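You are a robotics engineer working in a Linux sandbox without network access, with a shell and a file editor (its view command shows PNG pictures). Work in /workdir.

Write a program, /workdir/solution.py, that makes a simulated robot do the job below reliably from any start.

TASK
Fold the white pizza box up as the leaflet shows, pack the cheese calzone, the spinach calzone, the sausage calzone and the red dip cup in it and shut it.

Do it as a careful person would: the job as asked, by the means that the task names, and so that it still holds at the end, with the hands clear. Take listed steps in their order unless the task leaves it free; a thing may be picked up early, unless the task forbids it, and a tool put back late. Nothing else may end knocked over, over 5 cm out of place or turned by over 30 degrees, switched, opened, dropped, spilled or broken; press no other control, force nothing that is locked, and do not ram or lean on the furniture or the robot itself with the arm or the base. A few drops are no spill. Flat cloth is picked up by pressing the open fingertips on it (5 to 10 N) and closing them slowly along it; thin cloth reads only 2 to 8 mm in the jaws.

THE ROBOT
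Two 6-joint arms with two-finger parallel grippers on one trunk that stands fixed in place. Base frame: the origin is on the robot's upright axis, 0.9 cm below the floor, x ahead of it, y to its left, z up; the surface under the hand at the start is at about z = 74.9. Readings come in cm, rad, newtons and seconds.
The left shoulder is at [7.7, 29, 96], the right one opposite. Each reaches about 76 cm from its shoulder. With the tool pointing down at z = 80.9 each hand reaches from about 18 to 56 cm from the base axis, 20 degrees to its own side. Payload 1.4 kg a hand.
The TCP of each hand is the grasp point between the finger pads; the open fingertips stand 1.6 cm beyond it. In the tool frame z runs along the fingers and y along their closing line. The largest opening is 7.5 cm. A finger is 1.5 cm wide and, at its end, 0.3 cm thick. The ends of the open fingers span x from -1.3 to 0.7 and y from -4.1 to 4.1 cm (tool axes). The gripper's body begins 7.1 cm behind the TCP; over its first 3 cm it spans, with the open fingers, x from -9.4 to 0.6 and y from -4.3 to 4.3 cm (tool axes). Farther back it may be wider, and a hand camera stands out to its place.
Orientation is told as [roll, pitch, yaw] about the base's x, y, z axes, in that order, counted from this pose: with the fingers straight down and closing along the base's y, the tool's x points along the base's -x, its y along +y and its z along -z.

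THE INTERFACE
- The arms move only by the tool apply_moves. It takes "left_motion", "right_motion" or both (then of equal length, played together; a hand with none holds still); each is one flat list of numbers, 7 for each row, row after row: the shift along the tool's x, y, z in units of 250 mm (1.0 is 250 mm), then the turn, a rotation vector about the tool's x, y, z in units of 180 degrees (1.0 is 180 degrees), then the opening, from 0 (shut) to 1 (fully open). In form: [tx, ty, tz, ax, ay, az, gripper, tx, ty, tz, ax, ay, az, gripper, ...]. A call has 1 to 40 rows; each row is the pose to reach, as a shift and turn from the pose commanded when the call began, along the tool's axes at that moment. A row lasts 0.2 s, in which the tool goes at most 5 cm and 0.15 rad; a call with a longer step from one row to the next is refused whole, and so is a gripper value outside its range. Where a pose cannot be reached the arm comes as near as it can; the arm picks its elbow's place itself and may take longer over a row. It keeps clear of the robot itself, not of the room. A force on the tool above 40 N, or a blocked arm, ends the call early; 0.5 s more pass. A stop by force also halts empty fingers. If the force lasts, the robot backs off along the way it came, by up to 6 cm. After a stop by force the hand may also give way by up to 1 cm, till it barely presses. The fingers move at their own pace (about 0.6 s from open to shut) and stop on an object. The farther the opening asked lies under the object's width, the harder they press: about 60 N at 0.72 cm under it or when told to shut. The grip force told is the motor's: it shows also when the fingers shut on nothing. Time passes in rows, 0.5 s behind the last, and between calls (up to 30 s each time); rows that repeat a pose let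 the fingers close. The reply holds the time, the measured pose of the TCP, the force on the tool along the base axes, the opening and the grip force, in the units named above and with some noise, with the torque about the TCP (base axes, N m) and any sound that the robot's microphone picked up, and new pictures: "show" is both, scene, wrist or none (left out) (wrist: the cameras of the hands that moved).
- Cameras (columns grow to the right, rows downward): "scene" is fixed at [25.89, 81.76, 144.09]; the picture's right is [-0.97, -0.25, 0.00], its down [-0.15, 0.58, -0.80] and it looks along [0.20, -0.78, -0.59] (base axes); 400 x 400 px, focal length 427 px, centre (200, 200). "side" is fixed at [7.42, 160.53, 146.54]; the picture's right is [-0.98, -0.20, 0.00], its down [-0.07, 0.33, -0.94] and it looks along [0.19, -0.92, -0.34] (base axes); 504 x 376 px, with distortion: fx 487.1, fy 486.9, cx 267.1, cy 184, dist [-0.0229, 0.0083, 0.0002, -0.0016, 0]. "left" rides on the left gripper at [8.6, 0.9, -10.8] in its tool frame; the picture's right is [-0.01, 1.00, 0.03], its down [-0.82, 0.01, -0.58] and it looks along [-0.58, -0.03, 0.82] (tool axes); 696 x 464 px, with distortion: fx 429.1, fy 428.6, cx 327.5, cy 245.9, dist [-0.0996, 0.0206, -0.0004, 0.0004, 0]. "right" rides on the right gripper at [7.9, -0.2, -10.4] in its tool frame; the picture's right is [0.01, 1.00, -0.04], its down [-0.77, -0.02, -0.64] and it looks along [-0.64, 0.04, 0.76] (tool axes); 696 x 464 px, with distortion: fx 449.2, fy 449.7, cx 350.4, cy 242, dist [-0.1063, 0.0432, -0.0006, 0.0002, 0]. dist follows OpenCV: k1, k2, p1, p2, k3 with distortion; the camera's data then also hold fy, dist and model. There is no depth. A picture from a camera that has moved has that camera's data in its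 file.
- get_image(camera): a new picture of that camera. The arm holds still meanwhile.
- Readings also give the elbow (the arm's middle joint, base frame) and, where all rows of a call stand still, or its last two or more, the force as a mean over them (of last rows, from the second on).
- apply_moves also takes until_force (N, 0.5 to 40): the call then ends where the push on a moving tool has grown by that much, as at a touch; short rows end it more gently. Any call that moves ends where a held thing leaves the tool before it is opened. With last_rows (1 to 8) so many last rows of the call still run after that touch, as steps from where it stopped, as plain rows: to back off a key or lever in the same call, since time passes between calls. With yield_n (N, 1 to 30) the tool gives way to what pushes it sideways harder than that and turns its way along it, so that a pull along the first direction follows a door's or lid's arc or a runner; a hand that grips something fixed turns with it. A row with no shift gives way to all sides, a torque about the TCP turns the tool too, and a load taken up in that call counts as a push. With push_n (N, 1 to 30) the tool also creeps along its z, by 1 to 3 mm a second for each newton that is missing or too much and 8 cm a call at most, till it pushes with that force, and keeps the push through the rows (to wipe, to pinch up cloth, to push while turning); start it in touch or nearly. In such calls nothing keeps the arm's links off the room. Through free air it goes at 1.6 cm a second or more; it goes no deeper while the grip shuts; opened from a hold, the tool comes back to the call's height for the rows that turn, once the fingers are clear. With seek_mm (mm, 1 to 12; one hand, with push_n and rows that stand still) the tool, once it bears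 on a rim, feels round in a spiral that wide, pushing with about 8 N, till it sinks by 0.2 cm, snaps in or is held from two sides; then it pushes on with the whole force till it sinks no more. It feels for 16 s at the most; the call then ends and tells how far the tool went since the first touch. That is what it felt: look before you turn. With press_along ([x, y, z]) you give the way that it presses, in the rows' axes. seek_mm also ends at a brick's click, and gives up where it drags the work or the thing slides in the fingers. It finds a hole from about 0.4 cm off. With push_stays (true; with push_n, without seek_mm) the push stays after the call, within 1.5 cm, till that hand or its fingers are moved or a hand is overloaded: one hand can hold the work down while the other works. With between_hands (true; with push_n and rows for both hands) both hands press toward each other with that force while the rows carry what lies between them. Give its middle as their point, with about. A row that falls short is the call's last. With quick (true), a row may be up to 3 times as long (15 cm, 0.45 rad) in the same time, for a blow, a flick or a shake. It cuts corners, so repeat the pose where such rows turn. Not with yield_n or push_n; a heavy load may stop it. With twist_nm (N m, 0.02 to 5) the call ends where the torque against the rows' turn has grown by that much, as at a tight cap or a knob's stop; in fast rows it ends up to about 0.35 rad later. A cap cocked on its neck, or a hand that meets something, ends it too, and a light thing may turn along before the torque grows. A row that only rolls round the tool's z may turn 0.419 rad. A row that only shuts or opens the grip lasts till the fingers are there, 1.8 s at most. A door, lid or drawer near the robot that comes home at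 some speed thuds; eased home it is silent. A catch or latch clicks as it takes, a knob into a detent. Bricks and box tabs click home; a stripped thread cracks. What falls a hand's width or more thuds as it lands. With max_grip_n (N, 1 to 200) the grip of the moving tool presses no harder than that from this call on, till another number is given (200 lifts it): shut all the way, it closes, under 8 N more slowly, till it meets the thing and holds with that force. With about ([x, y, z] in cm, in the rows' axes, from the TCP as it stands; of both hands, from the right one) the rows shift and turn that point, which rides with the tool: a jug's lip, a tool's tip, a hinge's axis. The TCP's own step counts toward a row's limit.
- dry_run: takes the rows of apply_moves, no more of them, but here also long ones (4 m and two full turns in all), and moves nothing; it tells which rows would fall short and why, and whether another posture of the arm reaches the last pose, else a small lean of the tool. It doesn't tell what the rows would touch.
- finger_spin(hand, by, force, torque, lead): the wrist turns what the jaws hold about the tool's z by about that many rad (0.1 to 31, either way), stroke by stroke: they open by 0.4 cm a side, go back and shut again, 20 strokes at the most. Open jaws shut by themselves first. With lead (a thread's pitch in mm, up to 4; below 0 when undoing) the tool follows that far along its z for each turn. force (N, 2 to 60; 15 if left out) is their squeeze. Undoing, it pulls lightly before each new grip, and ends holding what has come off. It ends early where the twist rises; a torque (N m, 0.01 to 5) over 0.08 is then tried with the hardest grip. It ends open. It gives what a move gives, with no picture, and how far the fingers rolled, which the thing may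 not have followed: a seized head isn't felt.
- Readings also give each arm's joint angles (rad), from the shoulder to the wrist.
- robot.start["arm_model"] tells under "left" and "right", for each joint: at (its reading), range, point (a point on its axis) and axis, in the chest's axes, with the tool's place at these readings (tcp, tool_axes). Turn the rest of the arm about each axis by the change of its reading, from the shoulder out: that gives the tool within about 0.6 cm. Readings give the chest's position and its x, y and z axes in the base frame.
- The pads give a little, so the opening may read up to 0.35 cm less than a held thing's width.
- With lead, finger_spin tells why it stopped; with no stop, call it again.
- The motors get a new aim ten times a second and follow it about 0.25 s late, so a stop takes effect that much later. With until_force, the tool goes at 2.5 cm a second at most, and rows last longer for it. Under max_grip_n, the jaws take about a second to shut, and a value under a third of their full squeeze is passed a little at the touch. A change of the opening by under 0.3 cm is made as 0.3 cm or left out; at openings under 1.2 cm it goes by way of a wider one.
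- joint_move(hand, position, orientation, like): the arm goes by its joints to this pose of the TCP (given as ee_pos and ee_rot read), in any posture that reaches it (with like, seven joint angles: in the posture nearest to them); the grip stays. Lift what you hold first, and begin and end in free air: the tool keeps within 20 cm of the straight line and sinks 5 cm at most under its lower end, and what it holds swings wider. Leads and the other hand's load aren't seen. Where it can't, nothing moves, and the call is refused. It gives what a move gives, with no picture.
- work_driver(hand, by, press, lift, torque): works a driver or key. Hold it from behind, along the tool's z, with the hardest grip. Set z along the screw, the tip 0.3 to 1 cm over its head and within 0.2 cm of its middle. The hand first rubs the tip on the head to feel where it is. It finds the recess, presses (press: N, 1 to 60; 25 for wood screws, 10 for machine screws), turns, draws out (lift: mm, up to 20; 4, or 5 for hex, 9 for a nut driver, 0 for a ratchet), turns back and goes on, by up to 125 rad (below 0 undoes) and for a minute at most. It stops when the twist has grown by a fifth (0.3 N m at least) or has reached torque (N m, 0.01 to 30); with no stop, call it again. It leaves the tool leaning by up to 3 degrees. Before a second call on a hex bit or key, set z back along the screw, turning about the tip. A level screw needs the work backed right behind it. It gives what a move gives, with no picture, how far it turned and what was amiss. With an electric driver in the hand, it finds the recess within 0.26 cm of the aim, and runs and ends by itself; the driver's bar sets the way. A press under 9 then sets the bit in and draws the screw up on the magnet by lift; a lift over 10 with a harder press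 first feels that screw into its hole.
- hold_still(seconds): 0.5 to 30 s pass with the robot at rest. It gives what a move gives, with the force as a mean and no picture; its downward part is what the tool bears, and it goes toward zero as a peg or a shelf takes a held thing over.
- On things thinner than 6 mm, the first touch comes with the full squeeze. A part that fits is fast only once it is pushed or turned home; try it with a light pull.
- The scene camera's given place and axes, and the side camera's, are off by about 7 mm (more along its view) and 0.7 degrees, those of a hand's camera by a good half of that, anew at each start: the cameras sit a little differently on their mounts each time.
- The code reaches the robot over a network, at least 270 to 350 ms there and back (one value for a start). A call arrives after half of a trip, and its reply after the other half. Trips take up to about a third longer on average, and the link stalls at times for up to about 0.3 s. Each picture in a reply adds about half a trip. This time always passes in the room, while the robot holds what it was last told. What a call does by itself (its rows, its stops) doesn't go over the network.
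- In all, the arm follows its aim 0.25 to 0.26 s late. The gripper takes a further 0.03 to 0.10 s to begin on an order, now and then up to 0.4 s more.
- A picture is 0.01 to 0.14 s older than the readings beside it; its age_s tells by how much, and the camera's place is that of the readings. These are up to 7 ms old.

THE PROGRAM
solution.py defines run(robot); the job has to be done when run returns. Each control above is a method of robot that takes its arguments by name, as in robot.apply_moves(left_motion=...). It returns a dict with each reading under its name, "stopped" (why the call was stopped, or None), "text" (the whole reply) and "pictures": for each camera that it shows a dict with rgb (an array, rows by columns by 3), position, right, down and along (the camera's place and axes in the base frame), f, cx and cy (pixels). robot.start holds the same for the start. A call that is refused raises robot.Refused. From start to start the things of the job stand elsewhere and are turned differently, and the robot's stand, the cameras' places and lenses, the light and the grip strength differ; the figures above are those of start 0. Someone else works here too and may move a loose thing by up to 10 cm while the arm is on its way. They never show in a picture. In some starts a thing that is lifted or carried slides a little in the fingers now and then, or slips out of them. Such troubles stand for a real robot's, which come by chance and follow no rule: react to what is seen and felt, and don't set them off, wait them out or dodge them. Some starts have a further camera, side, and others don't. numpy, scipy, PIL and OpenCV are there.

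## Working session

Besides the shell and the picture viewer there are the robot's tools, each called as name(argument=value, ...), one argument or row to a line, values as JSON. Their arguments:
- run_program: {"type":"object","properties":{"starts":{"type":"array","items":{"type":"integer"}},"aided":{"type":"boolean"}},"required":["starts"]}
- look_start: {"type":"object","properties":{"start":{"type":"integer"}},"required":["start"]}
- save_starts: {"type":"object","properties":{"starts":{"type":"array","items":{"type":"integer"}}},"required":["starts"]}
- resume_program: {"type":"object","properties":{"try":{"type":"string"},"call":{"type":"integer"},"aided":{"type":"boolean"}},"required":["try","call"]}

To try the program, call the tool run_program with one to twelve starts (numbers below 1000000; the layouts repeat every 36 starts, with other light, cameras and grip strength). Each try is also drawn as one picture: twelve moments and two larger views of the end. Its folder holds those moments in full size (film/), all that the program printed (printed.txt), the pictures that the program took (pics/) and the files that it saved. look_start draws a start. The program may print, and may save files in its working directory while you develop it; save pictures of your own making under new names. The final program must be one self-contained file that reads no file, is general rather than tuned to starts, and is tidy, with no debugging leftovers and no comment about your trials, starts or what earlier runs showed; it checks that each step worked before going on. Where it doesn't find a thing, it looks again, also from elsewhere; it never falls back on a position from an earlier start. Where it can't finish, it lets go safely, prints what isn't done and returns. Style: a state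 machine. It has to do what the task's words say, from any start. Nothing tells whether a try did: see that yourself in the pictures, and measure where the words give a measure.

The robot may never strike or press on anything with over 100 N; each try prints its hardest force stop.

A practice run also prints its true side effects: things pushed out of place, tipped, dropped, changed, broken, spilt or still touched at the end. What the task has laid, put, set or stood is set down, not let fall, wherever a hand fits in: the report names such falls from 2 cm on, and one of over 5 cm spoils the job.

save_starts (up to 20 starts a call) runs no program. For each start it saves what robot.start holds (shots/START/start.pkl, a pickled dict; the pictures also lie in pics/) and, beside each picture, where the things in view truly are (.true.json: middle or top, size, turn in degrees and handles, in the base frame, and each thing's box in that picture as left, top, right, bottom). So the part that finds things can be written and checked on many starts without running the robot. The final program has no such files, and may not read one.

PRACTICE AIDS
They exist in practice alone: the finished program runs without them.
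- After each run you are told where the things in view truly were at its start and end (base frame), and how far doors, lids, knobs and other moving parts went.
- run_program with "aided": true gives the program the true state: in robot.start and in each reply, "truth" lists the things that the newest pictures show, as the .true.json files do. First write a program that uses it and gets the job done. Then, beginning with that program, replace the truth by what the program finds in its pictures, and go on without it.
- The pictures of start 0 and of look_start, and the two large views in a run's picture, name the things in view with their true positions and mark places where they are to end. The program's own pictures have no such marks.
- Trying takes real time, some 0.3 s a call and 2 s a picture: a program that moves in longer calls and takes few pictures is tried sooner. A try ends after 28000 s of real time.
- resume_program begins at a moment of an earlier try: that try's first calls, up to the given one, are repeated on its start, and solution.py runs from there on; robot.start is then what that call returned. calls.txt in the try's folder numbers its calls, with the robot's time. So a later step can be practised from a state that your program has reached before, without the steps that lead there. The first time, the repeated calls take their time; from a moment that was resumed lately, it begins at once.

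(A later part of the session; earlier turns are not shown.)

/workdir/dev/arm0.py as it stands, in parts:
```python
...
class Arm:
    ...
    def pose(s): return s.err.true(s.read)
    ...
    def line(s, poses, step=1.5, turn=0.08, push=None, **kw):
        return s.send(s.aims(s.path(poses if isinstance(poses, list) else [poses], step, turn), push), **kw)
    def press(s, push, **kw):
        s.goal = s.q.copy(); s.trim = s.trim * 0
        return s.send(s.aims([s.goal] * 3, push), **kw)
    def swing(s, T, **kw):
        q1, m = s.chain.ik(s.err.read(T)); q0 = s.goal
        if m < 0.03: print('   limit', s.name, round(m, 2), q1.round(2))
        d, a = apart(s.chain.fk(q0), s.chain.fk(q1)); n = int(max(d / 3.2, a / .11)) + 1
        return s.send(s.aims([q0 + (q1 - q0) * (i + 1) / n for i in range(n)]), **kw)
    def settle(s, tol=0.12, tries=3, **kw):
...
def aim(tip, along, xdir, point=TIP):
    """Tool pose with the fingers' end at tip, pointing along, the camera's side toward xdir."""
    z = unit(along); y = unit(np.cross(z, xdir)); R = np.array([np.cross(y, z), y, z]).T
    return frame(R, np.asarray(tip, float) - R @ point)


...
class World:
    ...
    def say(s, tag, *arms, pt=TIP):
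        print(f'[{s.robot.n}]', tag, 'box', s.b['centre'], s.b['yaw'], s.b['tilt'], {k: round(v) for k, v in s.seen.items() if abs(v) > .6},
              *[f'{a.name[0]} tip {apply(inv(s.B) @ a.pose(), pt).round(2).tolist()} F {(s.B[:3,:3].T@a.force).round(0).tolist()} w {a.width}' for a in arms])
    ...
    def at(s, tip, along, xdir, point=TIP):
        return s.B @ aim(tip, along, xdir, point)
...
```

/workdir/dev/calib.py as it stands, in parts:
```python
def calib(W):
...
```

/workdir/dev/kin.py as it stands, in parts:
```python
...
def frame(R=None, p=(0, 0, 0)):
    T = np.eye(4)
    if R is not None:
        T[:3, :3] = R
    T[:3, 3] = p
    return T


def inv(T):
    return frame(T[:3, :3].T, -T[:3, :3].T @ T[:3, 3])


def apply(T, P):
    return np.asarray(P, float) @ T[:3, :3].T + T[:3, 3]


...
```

run_program(
  starts=[17],
  aided=true,
)

```text
start 17: the program ran to its end; ended at 69 s after 34 calls; force stops 0; side effects: calzone box is still touched; picture: runs/008_start17/film.png
truly, at the start (base frame, cm): white pizza box middle [43.9, 6.2, 75.1], turned -168.0 degrees; cheese calzone middle [25.9, 32.6, 76.0], turned -116.0 degrees; white pizza box inside top [43.9, 6.0, 75.2], turned -168.0 degrees; spinach calzone middle [46.2, 42.5, 76.0], turned 97.0 degrees; sausage calzone middle [65.9, -33.4, 76.0], turned -55.0 degrees; red dip cup middle [38.4, -35.6, 76.2], turned -74.0 degrees; white pizza box right back ear middle [34.1, -9.4, 75.1], turned to 0.0 degrees (shut 90.0, open 0.0); white pizza box front wall middle [41.1, 19.2, 75.1], turned to -0.0 degrees (shut 90.0, open 0.0); white pizza box right front ear middle [28.6, 16.5, 75.1], turned to -0.0 degrees (shut 90.0, open 0.0); white pizza box wall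 top middle [40.4, 22.2, 75.1], turned to -0.0 degrees (shut 90.0, open 0.0); white pizza box inner wall middle [39.8, 25.0, 75.1], turned to 0.0 degrees (shut 90.0, open 0.0); white pizza box right side middle [31.3, 3.5, 75.1], turned to 0.0 degrees (shut 90.0, open 0.0); white pizza box right lid wing middle [37.8, -22.2, 75.1], turned to 0.0 degrees (shut 90.0, open 0.0); white pizza box back wall middle [46.6, -6.8, 75.1], turned to -0.0 degrees (shut 90.0, open 0.0); white pizza box left front ear middle [53.6, 21.8, 75.1], turned to -0.0 degrees (shut 90.0, open 0.0); white pizza box lid middle [49.3, -19.3, 75.1], turned to 0.0 degrees (shut 90.0, open 0.0)
truly, at the end (base frame, cm): white pizza box middle [44.1, 6.3, 75.1], turned -169.0 degrees; cheese calzone middle [25.9, 32.6, 76.0], turned -116.0 degrees; white pizza box inside top [44.2, 6.2, 75.2], turned -169.0 degrees; spinach calzone middle [46.2, 42.5, 76.0], turned 97.0 degrees; sausage calzone middle [65.9, -33.4, 76.0], turned -55.0 degrees; red dip cup middle [38.4, -35.6, 76.2], turned -74.0 degrees; white pizza box right side middle [31.6, 3.8, 75.1], turned to 0.3 degrees (shut 90.0, open 0.0); white pizza box back wall middle [46.7, -6.7, 75.1], turned to 0.0 degrees (shut 90.0, open 0.0); white pizza box right front ear middle [29.0, 16.8, 75.1], turned to -0.0 degrees (shut 90.0, open 0.0); white pizza box left side middle [56.7, 8.8, 75.1], turned to 0.0 degrees (shut 90.0, open 0.0); white pizza box left back ear middle [59.3, -4.2, 75.1], turned to 0.1 degrees (shut 90.0, open 0.0); white pizza box right back ear middle [34.2, -9.2, 75.1], turned to 0.0 degrees (shut 90.0, open 0.0); white pizza box front wall middle [41.5, 19.4, 75.1], turned to 0.0 degrees (shut 90.0, open 0.0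); white pizza box wall top middle [40.9, 22.3, 75.1], turned to -0.0 degrees (shut 90.0, open 0.0); white pizza box left front ear middle [54.1, 21.8, 75.1], turned to 0.0 degrees (shut 90.0, open 0.0); white pizza box lid middle [49.2, -19.3, 75.1], turned to -0.0 degrees (shut 90.0, open 0.0)
truly, parts that move: white pizza box right back ear turns from 90 (shut) to 0 (open) degrees: 0 at the start, 0 to 0 on the way, 0 at the end; white pizza box front wall turns from 90 (shut) to 0 (open) degrees: -0 at the start, -0 to -0 on the way, 0 at the end; white pizza box right front ear turns from 90 (shut) to 0 (open) degrees: -0 at the start, -0 to -0 on the way, -0 at the end; white pizza box wall top turns from 90 (shut) to 0 (open) degrees: -0 at the start, -0 to -0 on the way, -0 at the end; white pizza box inner wall turns from 90 (shut) to 0 (open) degrees: 0 at the start, 0 to 0 on the way, -0 at the end; white pizza box right side turns from 90 (shut) to 0 (open) degrees: 0 at the start, 0 to 0.3 on the way, 0.3 at the end; white pizza box right lid wing turns from 90 (shut) to 0 (open) degrees: 0 at the start, 0 to 0 on the way, 0 at the end; white pizza box back wall turns from 90 (shut) to 0 (open) degrees: -0 at the start, -0 to -0 on the way, 0 at the end
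mount left [-0.47336551 -0.44621098  0.53930043]
look left 146 0.12 [ 0.07 -0.32 -0.16] [-0.3 -2.9 -2.4]
look left 232 0.17 [-0.11 -0.27  0.21] [ 0.4 -0.3 -0.1]
look left 145 0.22 [-0.36 -0.48  0.02] [-0.1  0.5  0.4]
mount right None
look right 158 0.14 [-0.33 -0.76  0.03] [-0.9 -1.   2. ]
mount right [ 0.75452399 -0.27649547 -0.29853476]
look right 188 0.15 [ 0.3  -0.18 -0.12] [-1.1 -1.6  1.6]
[13] press box [43.9, 6.2, 75.1] -168.0 0 {} r tip [-2.58, 4.15, 0.21] F [2.0, 1.0, 17.0] w 0.0
[ 0.05 -0.13  0.15]
[18] hover box [43.9, 6.2, 75.1] -168.0 0 {} l tip [16.15, -2.88, 2.14] F [1.0, -1.0, -3.0] w 5.01
[19] down box [43.9, 6.2, 75.1] -168.0 0 {} l tip [16.26, -3.07, 0.06] F [0.0, 1.0, 5.0] w 4.98
[20] in box [43.9, 6.2, 75.1] -168.0 0 {} l tip [15.46, -3.0, 0.11] F [3.0, -4.0, 1.0] w 5.01
[21] push box [43.9, 6.2, 75.1] -168.0 0 {} l tip [15.25, -2.95, 0.1] F [7.0, -4.0, 1.0] w 5.04
[23] arc 2 box [43.9, 6.2, 75.1] -168.0 0 {} l tip [15.15, -2.9, 0.15] F [6.0, 3.0, -3.0] w 5.07
[24] arc 4 box [44.1, 6.3, 75.1] -169.0 0 {} l tip [13.15, -3.4, 1.02] F [-0.0, 0.0, -2.0] w 5.01
[25] arc 7 box [44.1, 6.3, 75.1] -169.0 0 {} l tip [12.67, -3.61, 1.25] F [-1.0, 5.0, -2.0] w 5.01
[26] arc 10 box [44.1, 6.3, 75.1] -169.0 0 {} l tip [12.61, -3.43, 1.52] F [0.0, 2.0, -3.0] w 5.01
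[27] arc 15 box [44.1, 6.3, 75.1] -169.0 0 {} l tip [12.34, -3.15, 1.86] F [-0.0, 2.0, -2.0] w 5.01
[28] arc 20 box [44.1, 6.3, 75.1] -169.0 0 {} l tip [12.24, -3.03, 2.11] F [1.0, 0.0, -2.0] w 5.01
[29] arc 30 box [44.1, 6.3, 75.1] -169.0 0 {} l tip [12.31, -2.94, 2.5] F [0.0, 1.0, -2.0] w 5.01
[33] released box [44.1, 6.3, 75.1] -169.0 0 {} l tip [16.04, -3.0, 1.83] F [-2.0, 4.0, -2.0] w 5.01
[34] 5 s later box [44.1, 6.3, 75.1] -169.0 0 {}
calls 34 cpu 0.5
```

```bash
cd /workdir; cat > dev/e1.py <<'EOF'
def main(robot):
    W=World(robot); L,R=W.L,W.R
    calib(W)
    H=lambda z:W.at([-3,4,z],[0,-.6,-1],[.3,1,0])
    R.line(H(3),grip=0); R.settle(); R.line(H(0.2),step=.5); R.press([0,0,-15])
    w=4.0; first=True
    for tilt,fore,F in ((5,0,3),(5,12,3),(5,-12,3),(25,0,3),(25,12,3),(25,-12,3),(45,0,3),(12,0,1.5),(12,25,3),(12,-25,3)):
        al=[-np.tan(np.radians(tilt)),np.tan(np.radians(fore)),-1]
        T=aim([0,0,0],al,[0,-1,0]); sg=np.sign(T[0,1]); pt=np.array([.1,sg*w/2,1.5])
        P=lambda x,z:W.at([x,-3,z],al,[0,-1,0],pt)
        now=lambda:apply(inv(W.B)@L.pose(),pt)
        if first: L.swing(P(16.5,10)@frame(None,[8,0,0]),grip=w/7.5); first=False
        L.line(P(14.5,2)); L.line(P(14.5,-.4),step=.5); zc=now()[2]; a0=W.ang['side+']
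        L.line([P(14.5,1),P(16.3,1),P(16.3,.5)]); L.line(P(16.3,zc-.6),step=.4); z0=now()[2]
        L.line(P(15.2,z0-.1),step=.3); L.press([-F,0,0])
        x0,_,z1=now(); out=[]
        for h in (.1,.2,.3,.45,.7,1.0):
            L.line(P(x0-h*h/10,z1+h),step=.1,push=[-F,0,0]); out.append(f'{now()[0]-x0:.2f}/{now()[2]-z0:.2f}:{W.ang["side+"]}')
        L.line([P(17,z1+1),P(17,3)],step=.7)
        print((tilt,fore,F),f'zc {zc:.2f} z0 {z0:.2f} x0 {x0:.2f} dz {z1-z0:.2f} a0 {a0}',*out,'rest',W.ang['side+'])
        if W.ang['side+']>8: L.line([P(17,4),P(14,4)])
    W.say('end')
EOF
./mk kin cam box arm0 calib e1
```

```text
(no output)
```

run_program(
  starts=[17],
  aided=true,
)

```text
start 17: the program ran to its end; ended at 242 s after 144 calls; force stops 0; side effects: calzone box is still touched; picture: runs/009_start17/film.png
truly, at the start (base frame, cm): white pizza box middle [43.9, 6.2, 75.1], turned -168.0 degrees; cheese calzone middle [25.9, 32.6, 76.0], turned -116.0 degrees; white pizza box inside top [43.9, 6.0, 75.2], turned -168.0 degrees; spinach calzone middle [46.2, 42.5, 76.0], turned 97.0 degrees; sausage calzone middle [65.9, -33.4, 76.0], turned -55.0 degrees; red dip cup middle [38.4, -35.6, 76.2], turned -74.0 degrees; white pizza box right back ear middle [34.1, -9.4, 75.1], turned to 0.0 degrees (shut 90.0, open 0.0); white pizza box front wall middle [41.1, 19.2, 75.1], turned to -0.0 degrees (shut 90.0, open 0.0); white pizza box right front ear middle [28.6, 16.5, 75.1], turned to -0.0 degrees (shut 90.0, open 0.0); white pizza box wall top middle [40.4, 22.2, 75.1], turned to -0.0 degrees (shut 90.0, open 0.0); white pizza box inner wall middle [39.8, 25.0, 75.1], turned to 0.0 degrees (shut 90.0, open 0.0); white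 pizza box right side middle [31.3, 3.5, 75.1], turned to 0.0 degrees (shut 90.0, open 0.0); white pizza box right lid wing middle [37.8, -22.2, 75.1], turned to 0.0 degrees (shut 90.0, open 0.0); white pizza box back wall middle [46.6, -6.8, 75.1], turned to -0.0 degrees (shut 90.0, open 0.0); white pizza box left front ear middle [53.6, 21.8, 75.1], turned to -0.0 degrees (shut 90.0, open 0.0); white pizza box lid middle [49.3, -19.3, 75.1], turned to 0.0 degrees (shut 90.0, open 0.0)
truly, at the end (base frame, cm): white pizza box middle [43.9, 6.3, 75.1], turned -168.0 degrees; cheese calzone middle [25.9, 32.6, 76.0], turned -116.0 degrees; white pizza box inside top [43.9, 6.1, 75.2], turned -168.0 degrees; spinach calzone middle [46.2, 42.5, 76.0], turned 97.0 degrees; sausage calzone middle [65.9, -33.4, 76.0], turned -55.0 degrees; red dip cup middle [38.4, -35.6, 76.2], turned -74.0 degrees; white pizza box right side middle [31.3, 3.6, 75.1], turned to 0.0 degrees (shut 90.0, open 0.0); white pizza box back wall middle [46.7, -6.8, 75.1], turned to 0.0 degrees (shut 90.0, open 0.0); white pizza box left side middle [56.4, 9.0, 75.1], turned to 0.0 degrees (shut 90.0, open 0.0); white pizza box right front ear middle [28.6, 16.6, 75.1], turned to 0.0 degrees (shut 90.0, open 0.0); white pizza box left back ear middle [59.2, -4.0, 75.1], turned to 0.0 degrees (shut 90.0, open 0.0); white pizza box right back ear middle [34.1, -9.4, 75.1], turned to 0.0 degrees (shut 90.0, open 0.0); white pizza box front wall middle [41.1, 19.3, 75.1], turned to -0.0 degrees (shut 90.0, open 0.0); white pizza box wall top middle [40.5, 22.2, 75.1], turned to -0.0 degrees (shut 90.0, open 0.0); white pizza box left front ear middle [53.6, 21.9, 75.1], turned to -0.0 degrees (shut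 90.0, open 0.0); white pizza box inner wall middle [39.8, 25.1, 75.1], turned to 0.0 degrees (shut 90.0, open 0.0)
truly, parts that move: white pizza box right back ear turns from 90 (shut) to 0 (open) degrees: 0 at the start, 0 to 0 on the way, 0 at the end; white pizza box front wall turns from 90 (shut) to 0 (open) degrees: -0 at the start, -0 to -0 on the way, -0 at the end; white pizza box right front ear turns from 90 (shut) to 0 (open) degrees: -0 at the start, -0 to -0 on the way, 0 at the end; white pizza box wall top turns from 90 (shut) to 0 (open) degrees: -0 at the start, -0 to -0 on the way, -0 at the end; white pizza box inner wall turns from 90 (shut) to 0 (open) degrees: 0 at the start, 0 to 0 on the way, 0 at the end; white pizza box right side turns from 90 (shut) to 0 (open) degrees: 0 at the start, 0 to 1.3 on the way, 0 at the end; white pizza box right lid wing turns from 90 (shut) to 0 (open) degrees: 0 at the start, 0 to 0 on the way, 0 at the end; white pizza box back wall turns from 90 (shut) to 0 (open) degrees: -0 at the start, -0 to -0 on the way, 0 at the end
 far as the arm can: row 5 (row 5: the arm would meet the other arm; short by 0.8 cm and 0.0 rad)']
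(12, 0, 1.5) zc 0.34 z0 0.28 x0 14.51 dz 0.67 a0 -0.0 -0.80/1.01:0.0 -0.81/1.10:0.0 -0.80/1.15:0.0 -0.97/1.64:0.0 -1.12/2.01:0.0 -1.10/2.23:0.0 rest 0.0
(12, 25, 3) zc 0.20 z0 0.13 x0 15.24 dz 0.50 a0 -0.0 -0.63/0.78:0.0 -0.85/1.41:0.0 -1.09/2.24:0.0 -1.04/2.30:0.0 -1.06/2.48:0.0 -1.06/2.76:0.0 rest 0.0
   !! left None ['left hand out of reach, approached as far as the arm can: row 8 (row 8: the arm would meet the other arm; short by 0.3 cm and 0.087 rad)']
   !! left None ['left hand out of reach, approached as far as the arm can: row 1 (row 1: the arm would meet the other arm; short by 0.8 cm and 0.07 rad)']
   !! left None ['left hand out of reach, approached as far as the arm can: row 1 (row 1: the arm would meet the other arm; short by 0.8 cm and 0.105 rad)']
   !! left None ['left hand out of reach, approached as far as the arm can: row 1 (row 1: the arm would meet the other arm; short by 0.5 cm and 0.105 rad)']
   !! left None ['left hand out of reach, approached as far as the arm can: row 1 (row 1: the arm would meet the other arm; short by 0.4 cm and 0.105 rad)']
   !! left None ['left hand out of reach, approached as far as the arm can: row 1 (row 1: the arm would meet the other arm; short by 0.4 cm and 0.052 rad)']
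   !! left None ['left hand out of reach, approached as far as the arm can: row 1 (row 1: the arm would meet the other arm; short by 1.3 cm and 0.087 rad)']
   !! left None ['left hand out of reach, approached as far as the arm can: row 1 (row 1: the arm would meet the other arm; short by 1.2 cm and 0.087 rad)']
   !! left None ['left hand out of reach, approached as far as the arm can: row 1 (row 1: the arm would meet the other arm; short by 1.3 cm and 0.087 rad)']
   !! left None ['left hand out of reach, approached as far as the arm can: row 1 (row 1: the arm would meet the other arm; short by 1.3 cm and 0.07 rad)']
   !! left None ['left hand out of reach, approached as far as the arm can: row 1 (row 1: the arm would meet the other arm; short by 1.3 cm and 0.07 rad)']
   !! left None ['left hand out of reach, approached as far as the arm can: row 1 (row 1: the arm would meet the other arm; short by 0.4 cm and 0.105 rad)']
(12, -25, 3) zc 2.97 z0 2.97 x0 14.56 dz 0.19 a0 0.0 -0.01/0.20:0.0 -0.01/0.20:0.0 -0.01/0.20:0.0 -0.01/0.20:0.0 -0.01/0.20:0.0 -0.01/0.20:0.0 rest 0.0
[144] end box [43.9, 6.3, 75.1] -168.0 0 {}
calls 144 cpu 1.1
```

```bash
cd /workdir; ls; ls dev tools tmp runs; wc -l dev/*.py; head -60 runs/009_start17/printed.txt
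```

```text
__pycache__
dev
mk
pics
runs
shots
solution.py
start0
tmp
tools
dev:
arm0.py
box.py
calib.py
cam.py
e1.py
exp_cal.py
kin.py
log.py
solid.py

runs:
003_start0
004_start0
004_start17
004_start9
005_start17
006_start17
007_start17
008_start17
009_start17

tmp:
A.npy
D.pkl
err0.py
err1.py
err2.py
err3.py
f.py
fit0.py
fits.pkl
m.png
m2.png

tools:
mont.py
util.py
  215 dev/arm0.py
   65 dev/box.py
    8 dev/calib.py
   46 dev/cam.py
   22 dev/e1.py
   40 dev/exp_cal.py
  126 dev/kin.py
   33 dev/log.py
   23 dev/solid.py
  578 total
mount left [-0.47336551 -0.44621098  0.53930043]
look left 146 0.12 [ 0.07 -0.32 -0.16] [-0.3 -2.9 -2.4]
look left 233 0.17 [-0.11 -0.26  0.22] [ 0.4 -0.3 -0.1]
look left 144 0.21 [-0.36 -0.44  0.02] [-0.1  0.6  0.3]
mount right [ 0.7102991  -0.23540246 -0.22972091]
look right 159 0.14 [ 0.11 -0.14 -0.1 ] [-0.9 -1.   1.9]
look right 198 0.15 [ 0.21 -0.15  0.01] [-0.4 -0.4 -0.3]
(5, 0, 3) zc 0.36 z0 0.13 x0 15.43 dz 0.09 a0 -0.0 -0.08/0.12:0.0 -0.09/0.13:0.0 -0.08/0.15:0.1 -0.08/0.17:0.3 -0.61/0.77:1.3 -0.98/1.11:1.3 rest 1.3
(5, 12, 3) zc 0.26 z0 0.04 x0 15.86 dz 0.18 a0 -0.0 -0.39/0.16:0.0 -0.39/0.17:0.0 -0.37/0.21:0.4 -0.85/0.50:0.5 -1.36/0.98:0.5 -1.51/1.29:0.5 rest 0.5
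   !! left None ['left hand out of reach, approached as far as the arm can: row 6 (row 6: the arm would meet the other arm; short by 0.6 cm and 0.087 rad)']
   !! left None ['left hand out of reach, approached as far as the arm can: row 1 (row 1: the arm would meet the other arm; short by 1.9 cm and 0.035 rad)']
   !! left None ['left hand out of reach, approached as far as the arm can: row 1 (row 1: the arm would meet the other arm; short by 0.8 cm and 0.035 rad)']
   !! left None ['left hand out of reach, approached as far as the arm can: row 1 (row 1: the arm would meet the other arm; short by 0.7 cm and 0.052 rad)']
   !! left None ['left hand out of reach, approached as far as the arm can: row 1 (row 1: the arm would meet the other arm; short by 0.4 cm and 0.017 rad)']
   !! left None ['left hand out of reach, approached as far as the arm can: row 1 (row 1: the arm would meet the other arm; short by 1.5 cm and 0.07 rad)']
   !! left None ['left hand out of reach, approached as far as the arm can: row 1 (row 1: the arm would meet the other arm; short by 1.5 cm and 0.07 rad)']
   !! left None ['left hand out of reach, approached as far as the arm can: row 1 (row 1: the arm would meet the other arm; short by 1.5 cm and 0.07 rad)']
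   !! left None ['left hand out of reach, approached as far as the arm can: row 1 (row 1: the arm would meet the other arm; short by 1.5 cm and 0.07 rad)']
   !! left None ['left hand out of reach, approached as far as the arm can: row 1 (row 1: the arm would meet the other arm; short by 1.6 cm and 0.07 rad)']
   !! left None ['left hand out of reach, approached as far as the arm can: row 1 (row 1: the arm would meet the other arm; short by 1.7 cm and 0.052 rad)']
   !! left None ['left hand out of reach, approached as far as the arm can: row 1 (row 1: the arm would meet the other arm; short by 0.9 cm and 0.052 rad)']
(5, -12, 3) zc 0.75 z0 0.82 x0 14.75 dz 0.00 a0 -0.0 0.00/0.00:-0.0 0.00/0.00:-0.0 0.00/0.00:-0.0 0.00/0.00:-0.0 0.00/0.00:-0.0 0.00/0.00:-0.0 rest -0.0
   !! left None ['left hand out of reach, approached as far as the arm can: row 1 (row 1: the arm would meet the other arm; short by 0.8 cm and 0.105 rad)']
   !! left None ['left hand out of reach, approached as far as the arm can: row 1 (row 1: the arm would meet the other arm; short by 0.5 cm and 0.105 rad)']
   !! left None ['left hand out of reach, approached as far as the arm can: row 1 (row 1: the arm would meet the other arm; short by 0.7 cm and 0.105 rad)']
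   !! left None ['left hand out of reach, approached as far as the arm can: row 1 (row 1: the arm would meet the other arm; short by 0.5 cm and 0.105 rad)']
   !! left None ['left hand out of reach, approached as far as the arm can: row 1 (row 1: the arm would meet the other arm; short by 0.6 cm and 0.105 rad)']
   !! left None ['left hand out of reach, approached as far as the arm can: row 1 (row 1: the arm would meet the other arm; short by 0.6 cm and 0.07 rad)']
   !! left None ['left hand out of reach, approached as far as the arm can: row 1 (row 1: the arm would meet the other arm; short by 1.7 cm and 0.122 rad)']
   !! left None ['left hand out of reach, approached as far as the arm can: row 1 (row 1: the arm would meet the other arm; short by 1.8 cm and 0.105 rad)']
   !! left None ['left hand out of reach, approached as far as the arm can: row 1 (row 1: the arm would meet the other arm; short by 1.7 cm and 0.105 rad)']
   !! left None ['left hand out of reach, approached as far as the arm can: row 1 (row 1: the arm would meet the other arm; short by 1.8 cm and 0.105 rad)']
   !! left None ['left hand out of reach, approached as far as the arm can: row 1 (row 1: the arm would meet the other arm; short by 1.8 cm and 0.105 rad)']
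   !! left None ['left hand out of reach, approached as far as the arm can: row 1 (row 1: the arm would meet the other arm; short by 1.2 cm and 0.122 rad)']
(25, 0, 3) zc 0.82 z0 0.82 x0 13.73 dz 0.13 a0 -0.0 -0.31/0.05:-0.0 -0.32/0.05:-0.0 -0.32/0.05:-0.0 -0.32/0.05:0.0 -0.32/0.05:0.0 -0.32/0.05:0.0 rest 0.0
   !! left None ['left hand out of reach, approached as far as the arm can: row 1 (row 1: the arm would meet the other arm; short by 0.8 cm and 0.105 rad)']
(25, 12, 3) zc 0.13 z0 -0.01 x0 15.24 dz 0.09 a0 -0.0 0.01/0.11:-0.0 0.01/0.13:-0.0 -0.00/0.13:-0.0 -0.72/0.33:-0.0 -0.82/0.55:-0.0 -1.02/0.87:-0.0 rest 0.0
   !! left None ['left hand out of reach, approached as far as the arm can: row 7 (row 7: the arm would meet the other arm; short by 0.3 cm and 0.017 rad)']
   !! left None ['left hand out of reach, approached as far as the arm can: row 1 (row 1: the arm would meet the other arm; short by 1.9 cm and 0.035 rad)']
   !! left None ['left hand out of reach, approached as far as the arm can: row 1 (row 1: the arm would meet the other arm; short by 2.0 cm and 0.035 rad)']
   !! left None ['left hand out of reach, approached as far as the arm can: row 1 (row 1: the arm would meet the other arm; short by 2.0 cm and 0.035 rad)']
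   !! left None ['left hand out of reach, approached as far as the arm can: row 1 (row 1: the arm would meet the other arm; short by 2.1 cm and 0.035 rad)']
   !! left None ['left hand out of reach, approached as far as the arm can: row 1 (row 1: the arm would meet the other arm; short by 2.1 cm and 0.035 rad)']
   !! left None ['left hand out of reach, approached as far as the arm can: row 1 (row 1: the arm would meet the other arm; short by 1.1 cm and 0.017 rad)']
(25, -12, 3) zc 0.50 z0 0.55 x0 12.87 dz 0.88 a0 -0.0 -0.57/1.10:-0.0 -0.57/1.10:0.0 -0.57/1.10:0.0 -0.57/1.10:0.0 -0.57/1.10:0.0 -0.57/1.10:0.0 rest 0.0
(45, 0, 3) zc 0.24 z0 0.11 x0 14.21 dz 1.07 a0 -0.0 -0.90/1.89:0.0 -0.91/2.02:0.0 -0.94/2.19:0.0 -1.01/2.48:0.0 -1.03/2.67:0.0 -1.11/3.04:0.0 rest 0.0
   !! left None ['left hand out of reach, approached as far as the arm can: row 5 (row 5: the arm would meet the other arm; short by 0.8 cm and 0.0 rad)']
(12, 0, 1.5) zc 0.34 z0 0.28 x0 14.51 dz 0.67 a0 -0.0 -0.80/1.01:0.0 -0.81/1.10:0.0 -0.80/1.15:0.0 -0.97/1.64:0.0 -1.12/2.01:0.0 -1.10/2.23:0.0 rest 0.0
(12, 25, 3) zc 0.20 z0 0.13 x0 15.24 dz 0.50 a0 -0.0 -0.63/0.78:0.0 -0.85/1.41:0.0 -1.09/2.24:0.0 -1.04/2.30:0.0 -1.06/2.48:0.0 -1.06/2.76:0.0 rest 0.0
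   !! left None ['left hand out of reach, approached as far as the arm can: row 8 (row 8: the arm would meet the other arm; short by 0.3 cm and 0.087 rad)']
   !! left None ['left hand out of reach, approached as far as the arm can: row 1 (row 1: the arm would meet the other arm; short by 0.8 cm and 0.07 rad)']
   !! left None ['left hand out of reach, approached as far as the arm can: row 1 (row 1: the arm would meet the other arm; short by 0.8 cm and 0.105 rad)']
   !! left None ['left hand out of reach, approached as far as the arm can: row 1 (row 1: the arm would meet the other arm; short by 0.5 cm and 0.105 rad)']
   !! left None ['left hand out of reach, approached as far as the arm can: row 1 (row 1: the arm would meet the other arm; short by 0.4 cm and 0.105 rad)']
   !! left None ['left hand out of reach, approached as far as the arm can: row 1 (row 1: the arm would meet the other arm; short by 0.4 cm and 0.052 rad)']
   !! left None ['left hand out of reach, approached as far as the arm can: row 1 (row 1: the arm would meet the other arm; short by 1.3 cm and 0.087 rad)']
   !! left None ['left hand out of reach, approached as far as the arm can: row 1 (row 1: the arm would meet the other arm; short by 1.2 cm and 0.087 rad)']
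   !! left None ['left hand out of reach, approached as far as the arm can: row 1 (row 1: the arm would meet the other arm; short by 1.3 cm and 0.087 rad)']
   !! left None ['left hand out of reach, approached as far as the arm can: row 1 (row 1: the arm would meet the other arm; short by 1.3 cm and 0.07 rad)']
   !! left None ['left hand out of reach, approached as far as the arm can: row 1 (row 1: the arm would meet the other arm; short by 1.3 cm and 0.07 rad)']
```

```bash
cd /workdir; cat dev/kin.py dev/cam.py dev/box.py
```

```text
import numpy as np
from scipy.spatial.transform import Rotation as Rot

DOWN = np.diag([-1.0, 1.0, -1.0])
SIDE = {"left": 1.0, "right": -1.0}
Z = np.array([0.0, 0.0, 1.0])


def unit(v):
    v = np.asarray(v, float)
    return v / np.linalg.norm(v)


def rot(v):
    """Rotation matrix of a rotation vector."""
    x, y, z = v
    a = np.sqrt(x * x + y * y + z * z)
    if a < 1e-12:
        return np.eye(3)
    k = np.array([[0, -z, y], [z, 0, -x], [-y, x, 0]]) / a
    return np.eye(3) + np.sin(a) * k + (1 - np.cos(a)) * (k @ k)


def rotvec(R):
    return Rot.from_matrix(R).as_rotvec()


def rz(a):
    return rot((0, 0, a))


def wrap(a):
    return (a + np.pi) % (2 * np.pi) - np.pi


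def frame(R=None, p=(0, 0, 0)):
    T = np.eye(4)
    if R is not None:
        T[:3, :3] = R
    T[:3, 3] = p
    return T


def inv(T):
    return frame(T[:3, :3].T, -T[:3, :3].T @ T[:3, 3])


def apply(T, P):
    return np.asarray(P, float) @ T[:3, :3].T + T[:3, 3]


def pose_of(pos, rpy):
    return frame(Rot.from_euler("xyz", rpy).as_matrix() @ DOWN, pos)


def rpy_of(T):
    return Rot.from_matrix(T[:3, :3] @ DOWN).as_euler("xyz")


def hinge(point, axis, angle):
    R = rot(np.asarray(axis, float) * angle)
    return frame(R, point - R @ point)


class Chain:
    """Kinematics of one arm. Angles are kept as for the right arm; the left one's are mirrored."""

    UPPER, FORE, LINK = 26.4, np.array([24.5, 6.0]), 7.4
    WRIST = np.array([-4.4, 0.0, -16.63])
    FLANGE = np.array([[0.0, 0, 1], [0, 1, 0], [-1, 0, 0]])
    LIVE = [0, 1, 3, 4, 5, 6]
    ZERO = np.array([0, 0, 0, 0, np.pi / 2, 0])

    def __init__(self, name, model):
        s = -SIDE[name]
        self.sign = np.array([s, 1, 1, 1, s, s])
        self.base = np.array([6.0, 30.0 * SIDE[name], 96.0])
        ends = self.sign * (np.array(model["range"])[self.LIVE].T - self.ZERO)
        self.low, self.high = ends.min(0), ends.max(0)

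    def angles(self, reading):
        return self.sign * (np.array(reading)[self.LIVE] - self.ZERO)

    def reading(self, q):
        return np.insert(q * self.sign + self.ZERO, 2, 0.0)

    def joints(self, q):
        """Points on the six axes, the axes, and the tool's pose."""
        A = rz(q[0])
        y = A[:, 1]
        shoulder = self.base + 2.0 * A[:, 0]
        elbow = shoulder + self.UPPER * (A @ rot((0, q[1], 0)))[:, 2]
        B = A @ rot((0, q[1] + q[2] - np.pi / 2, 0))
        pitch = elbow + B @ (self.FORE[0], 0, self.FORE[1])
        C = B @ rot((0, q[3], 0))
        wrist = pitch + self.LINK * C[:, 0]
        D = C @ rz(-q[4])
        R = D @ rot((q[5], 0, 0)) @ self.FLANGE
        points = np.array([self.base, shoulder, elbow, pitch, wrist, wrist])
        return points, np.array([Z, y, y, y, -C[:, 2], D[:, 0]]), frame(R, wrist - R @ self.WRIST)

    def fk(self, q):
        return self.joints(q)[2]

    def jacobian(self, q):
        P, A, T = self.joints(q)
        return np.vstack([np.cross(A, T[:3, 3] - P).T, A.T])

    def ik(self, T):
        """Joint angles for a tool pose, and how far (rad) they stay inside their ranges."""
        R = T[:3, :3]
        w = T[:3, 3] + R @ self.WRIST - self.base
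        q0 = np.arctan2(w[1], w[0])
        M = rz(-q0) @ R @ self.FLANGE.T
        phi = np.arctan2(-M[2, 0], M[0, 0])
        r = np.hypot(w[0], w[1]) - 2.0 - self.LINK * np.cos(phi)
        h = w[2] + self.LINK * np.sin(phi)
        d, fore = np.hypot(r, h), np.hypot(*self.FORE)
        c = (d * d - self.UPPER ** 2 - fore ** 2) / (2 * self.UPPER * fore)
        bend = np.arccos(np.clip(c, -1, 1))
        q1 = np.arctan2(r, h) - np.arctan2(fore * np.sin(bend), self.UPPER + fore * np.cos(bend))
        q2 = bend + np.arctan2(self.FORE[1], self.FORE[0])
        q = np.array([q0, q1, q2, wrap(phi - q1 - q2 + np.pi / 2),
                      -np.arcsin(np.clip(M[1, 0], -1, 1)), np.arctan2(-M[1, 2], M[1, 1])])
        straight = bend - 0.25 if c < 1 else 0.75 - c
        return q, min((q - self.low).min(), (self.high - q).min(), straight)
import cv2


class Shot:
    """A picture with its lens and the camera's pose (columns: right, down, along)."""

    def __init__(self, pic):
        self.rgb = np.ascontiguousarray(pic["rgb"])
        self.K = np.array([[pic["f"], 0, pic["cx"] - 0.5], [0, pic.get("fy", pic["f"]), pic["cy"] - 0.5], [0, 0, 1]])
        self.dist = np.array(pic.get("dist", np.zeros(5)), float)
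        u, _, vt = np.linalg.svd(np.array([pic["right"], pic["down"], pic["along"]], float).T)
        self.T = frame(u @ vt, pic["position"])
        self.size = np.array(self.rgb.shape[1::-1])
        self.grey = cv2.cvtColor(self.rgb, cv2.COLOR_RGB2GRAY).astype(np.float32)

    def pixels(self, C):
        """Pixels of points given in the camera's own frame; far outside for what is out of view."""
        z = np.maximum(C[..., 2], 1e-3)
        x, y = C[..., 0] / z, C[..., 1] / z
        k1, k2, p1, p2, k3 = self.dist
        r = np.minimum(x * x + y * y, 1.6)
        s = 1 + r * (k1 + r * (k2 + r * k3))
        u = x * s + 2 * p1 * x * y + p2 * (r + 2 * x * x)
        v = y * s + p1 * (r + 2 * y * y) + 2 * p2 * x * y
        uv = np.stack([self.K[0, 0] * u + self.K[0, 2], self.K[1, 1] * v + self.K[1, 2]], -1)
        return np.where(C[..., 2:] > 0.5, np.clip(uv, -9e3, 9e3), -9e3)

    def project(self, P, T=None):
        return self.pixels(apply(inv(self.T if T is None else T), P))

    def rays(self, uv, T=None):
        xy = cv2.undistortPoints(np.asarray(uv, float).reshape(-1, 1, 2), self.K, self.dist)[:, 0]
        return np.c_[xy, np.ones(len(xy))] @ (self.T if T is None else T)[:3, :3].T

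    def on_level(self, uv, z, T=None):
        T = self.T if T is None else T
        d = self.rays(uv, T)
        return T[:3, 3] + d * ((z - T[2, 3]) / np.minimum(d[:, 2], -1e-3))[:, None]

    def inside(self, uv, margin=2):
        return ((uv > margin) & (uv < self.size - 1 - margin)).all(-1)


def sample(image, uv):
    uv = np.asarray(uv, np.float32)
    return cv2.remap(image, uv[..., 0], uv[..., 1], cv2.INTER_LINEAR, borderMode=cv2.BORDER_REPLICATE)
CARD = 0.28


def both(half):
    """An outline that is symmetric in x, from its half at x > 0 (listed by rising y)."""
    return half + [(-x, y) for x, y in half[::-1]]


def _panels():
    """name: (parent, point on the crease, crease axis, outline), all on the flat blank."""
    P = {
        "base": (None, (0, 0), (1, 0), both([(10.16, -10.66), (10.16, 10.66)])),
        "front": ("base", (0, -10.66), (-1, 0), both([(10.3, -15.97), (10.3, -10.66)])),
        "rim": ("front", (0, -15.97), (-1, 0), both([(10.0, -16.65), (10.0, -15.97)])),
        "inner": ("rim", (0, -16.65), (-1, 0), both([(4.0, -21.92), (4.15, -22.2), (7.25, -22.2),
                                                     (7.4, -21.92), (9.7, -21.92), (9.95, -16.65)])),
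        "back": ("base", (0, 10.66), (1, 0), both([(10.16, 10.66), (10.16, 15.96)])),
        "lid": ("back", (0, 15.96), (1, 0), both([(9.7, 15.96), (9.7, 36.26)])),
        "flap": ("lid", (0, 36.26), (1, 0), both([(9.15, 36.26), (7.95, 40.72)])),
    }
    side = [(10.16, -10.32), (15.48, -10.32), (15.48, 10.32), (10.16, 10.32)]
    ear = [(10.45, 10.32), (15.28, 10.32), (15.28, 14.35), (14.25, 16.3), (10.45, 16.3)]
    wing = [(9.7, 16.7), (10.6, 16.85), (11.5, 17.35), (12.4, 18.3), (13.25, 19.6), (14.12, 21.45),
            (14.12, 33.9), (9.7, 35.45)]
    for s, tag in ((1, "+"), (-1, "-")):
        P["side" + tag] = ("base", (10.16 * s, 0), (0, -s), [(x * s, y) for x, y in side][::s])
        P["wing" + tag] = ("lid", (9.7 * s, 0), (0, -s), [(x * s, y) for x, y in wing][::s])
        for e, end in ((1, "back ear"), (-1, "front ear")):
            P[end + tag] = ("side" + tag, (0, 10.32 * e), (e, 0), [(x * s, y * e) for x, y in ear][::s * e])
    return {n: (a, np.r_[p, 0.0], np.r_[d, 0.0], np.array(o)) for n, (a, p, d, o) in P.items()}


PANELS = _panels()
SLOTS = [np.array([(3.8, -10.25), (7.4, -10.25), (7.4, -9.8), (3.8, -9.8)]) - (dx, 0) for dx in (0, 11.2)]


def unfold(angles):
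    """Pose of each panel (flat blank -> box frame) for these crease angles, in degrees."""
    T = {}
    for name, (parent, point, axis, _) in PANELS.items():
        T[name] = T[parent] @ hinge(point, axis, np.radians(angles.get(name, 0.0))) if parent else np.eye(4)
    return T


def within(outline, P):
    """Which of the points P (.., 2) lie inside the outline."""
    x, y = P[..., 0], P[..., 1]
    hit = np.zeros(x.shape, bool)
    for (ax, ay), (bx, by) in zip(outline, np.roll(outline, -1, 0)):
        if ay != by:
            hit ^= ((ay > y) != (by > y)) & (x < ax + (y - ay) * (bx - ax) / (by - ay))
    return hit


def rim_points(outline, step, inset=0.35):
    """Points along an anticlockwise outline, with their outward normals."""
    P, N = [], []
    for a, b in zip(outline, np.roll(outline, -1, 0)):
        length = np.linalg.norm(b - a)
        if length > 2 * inset:
            t = (b - a) / length
            for s in np.linspace(inset, length - inset, max(1, int(length / step))):
                P.append(a + t * s)
                N.append((t[1], -t[0]))
    return np.array(P), np.array(N)
```

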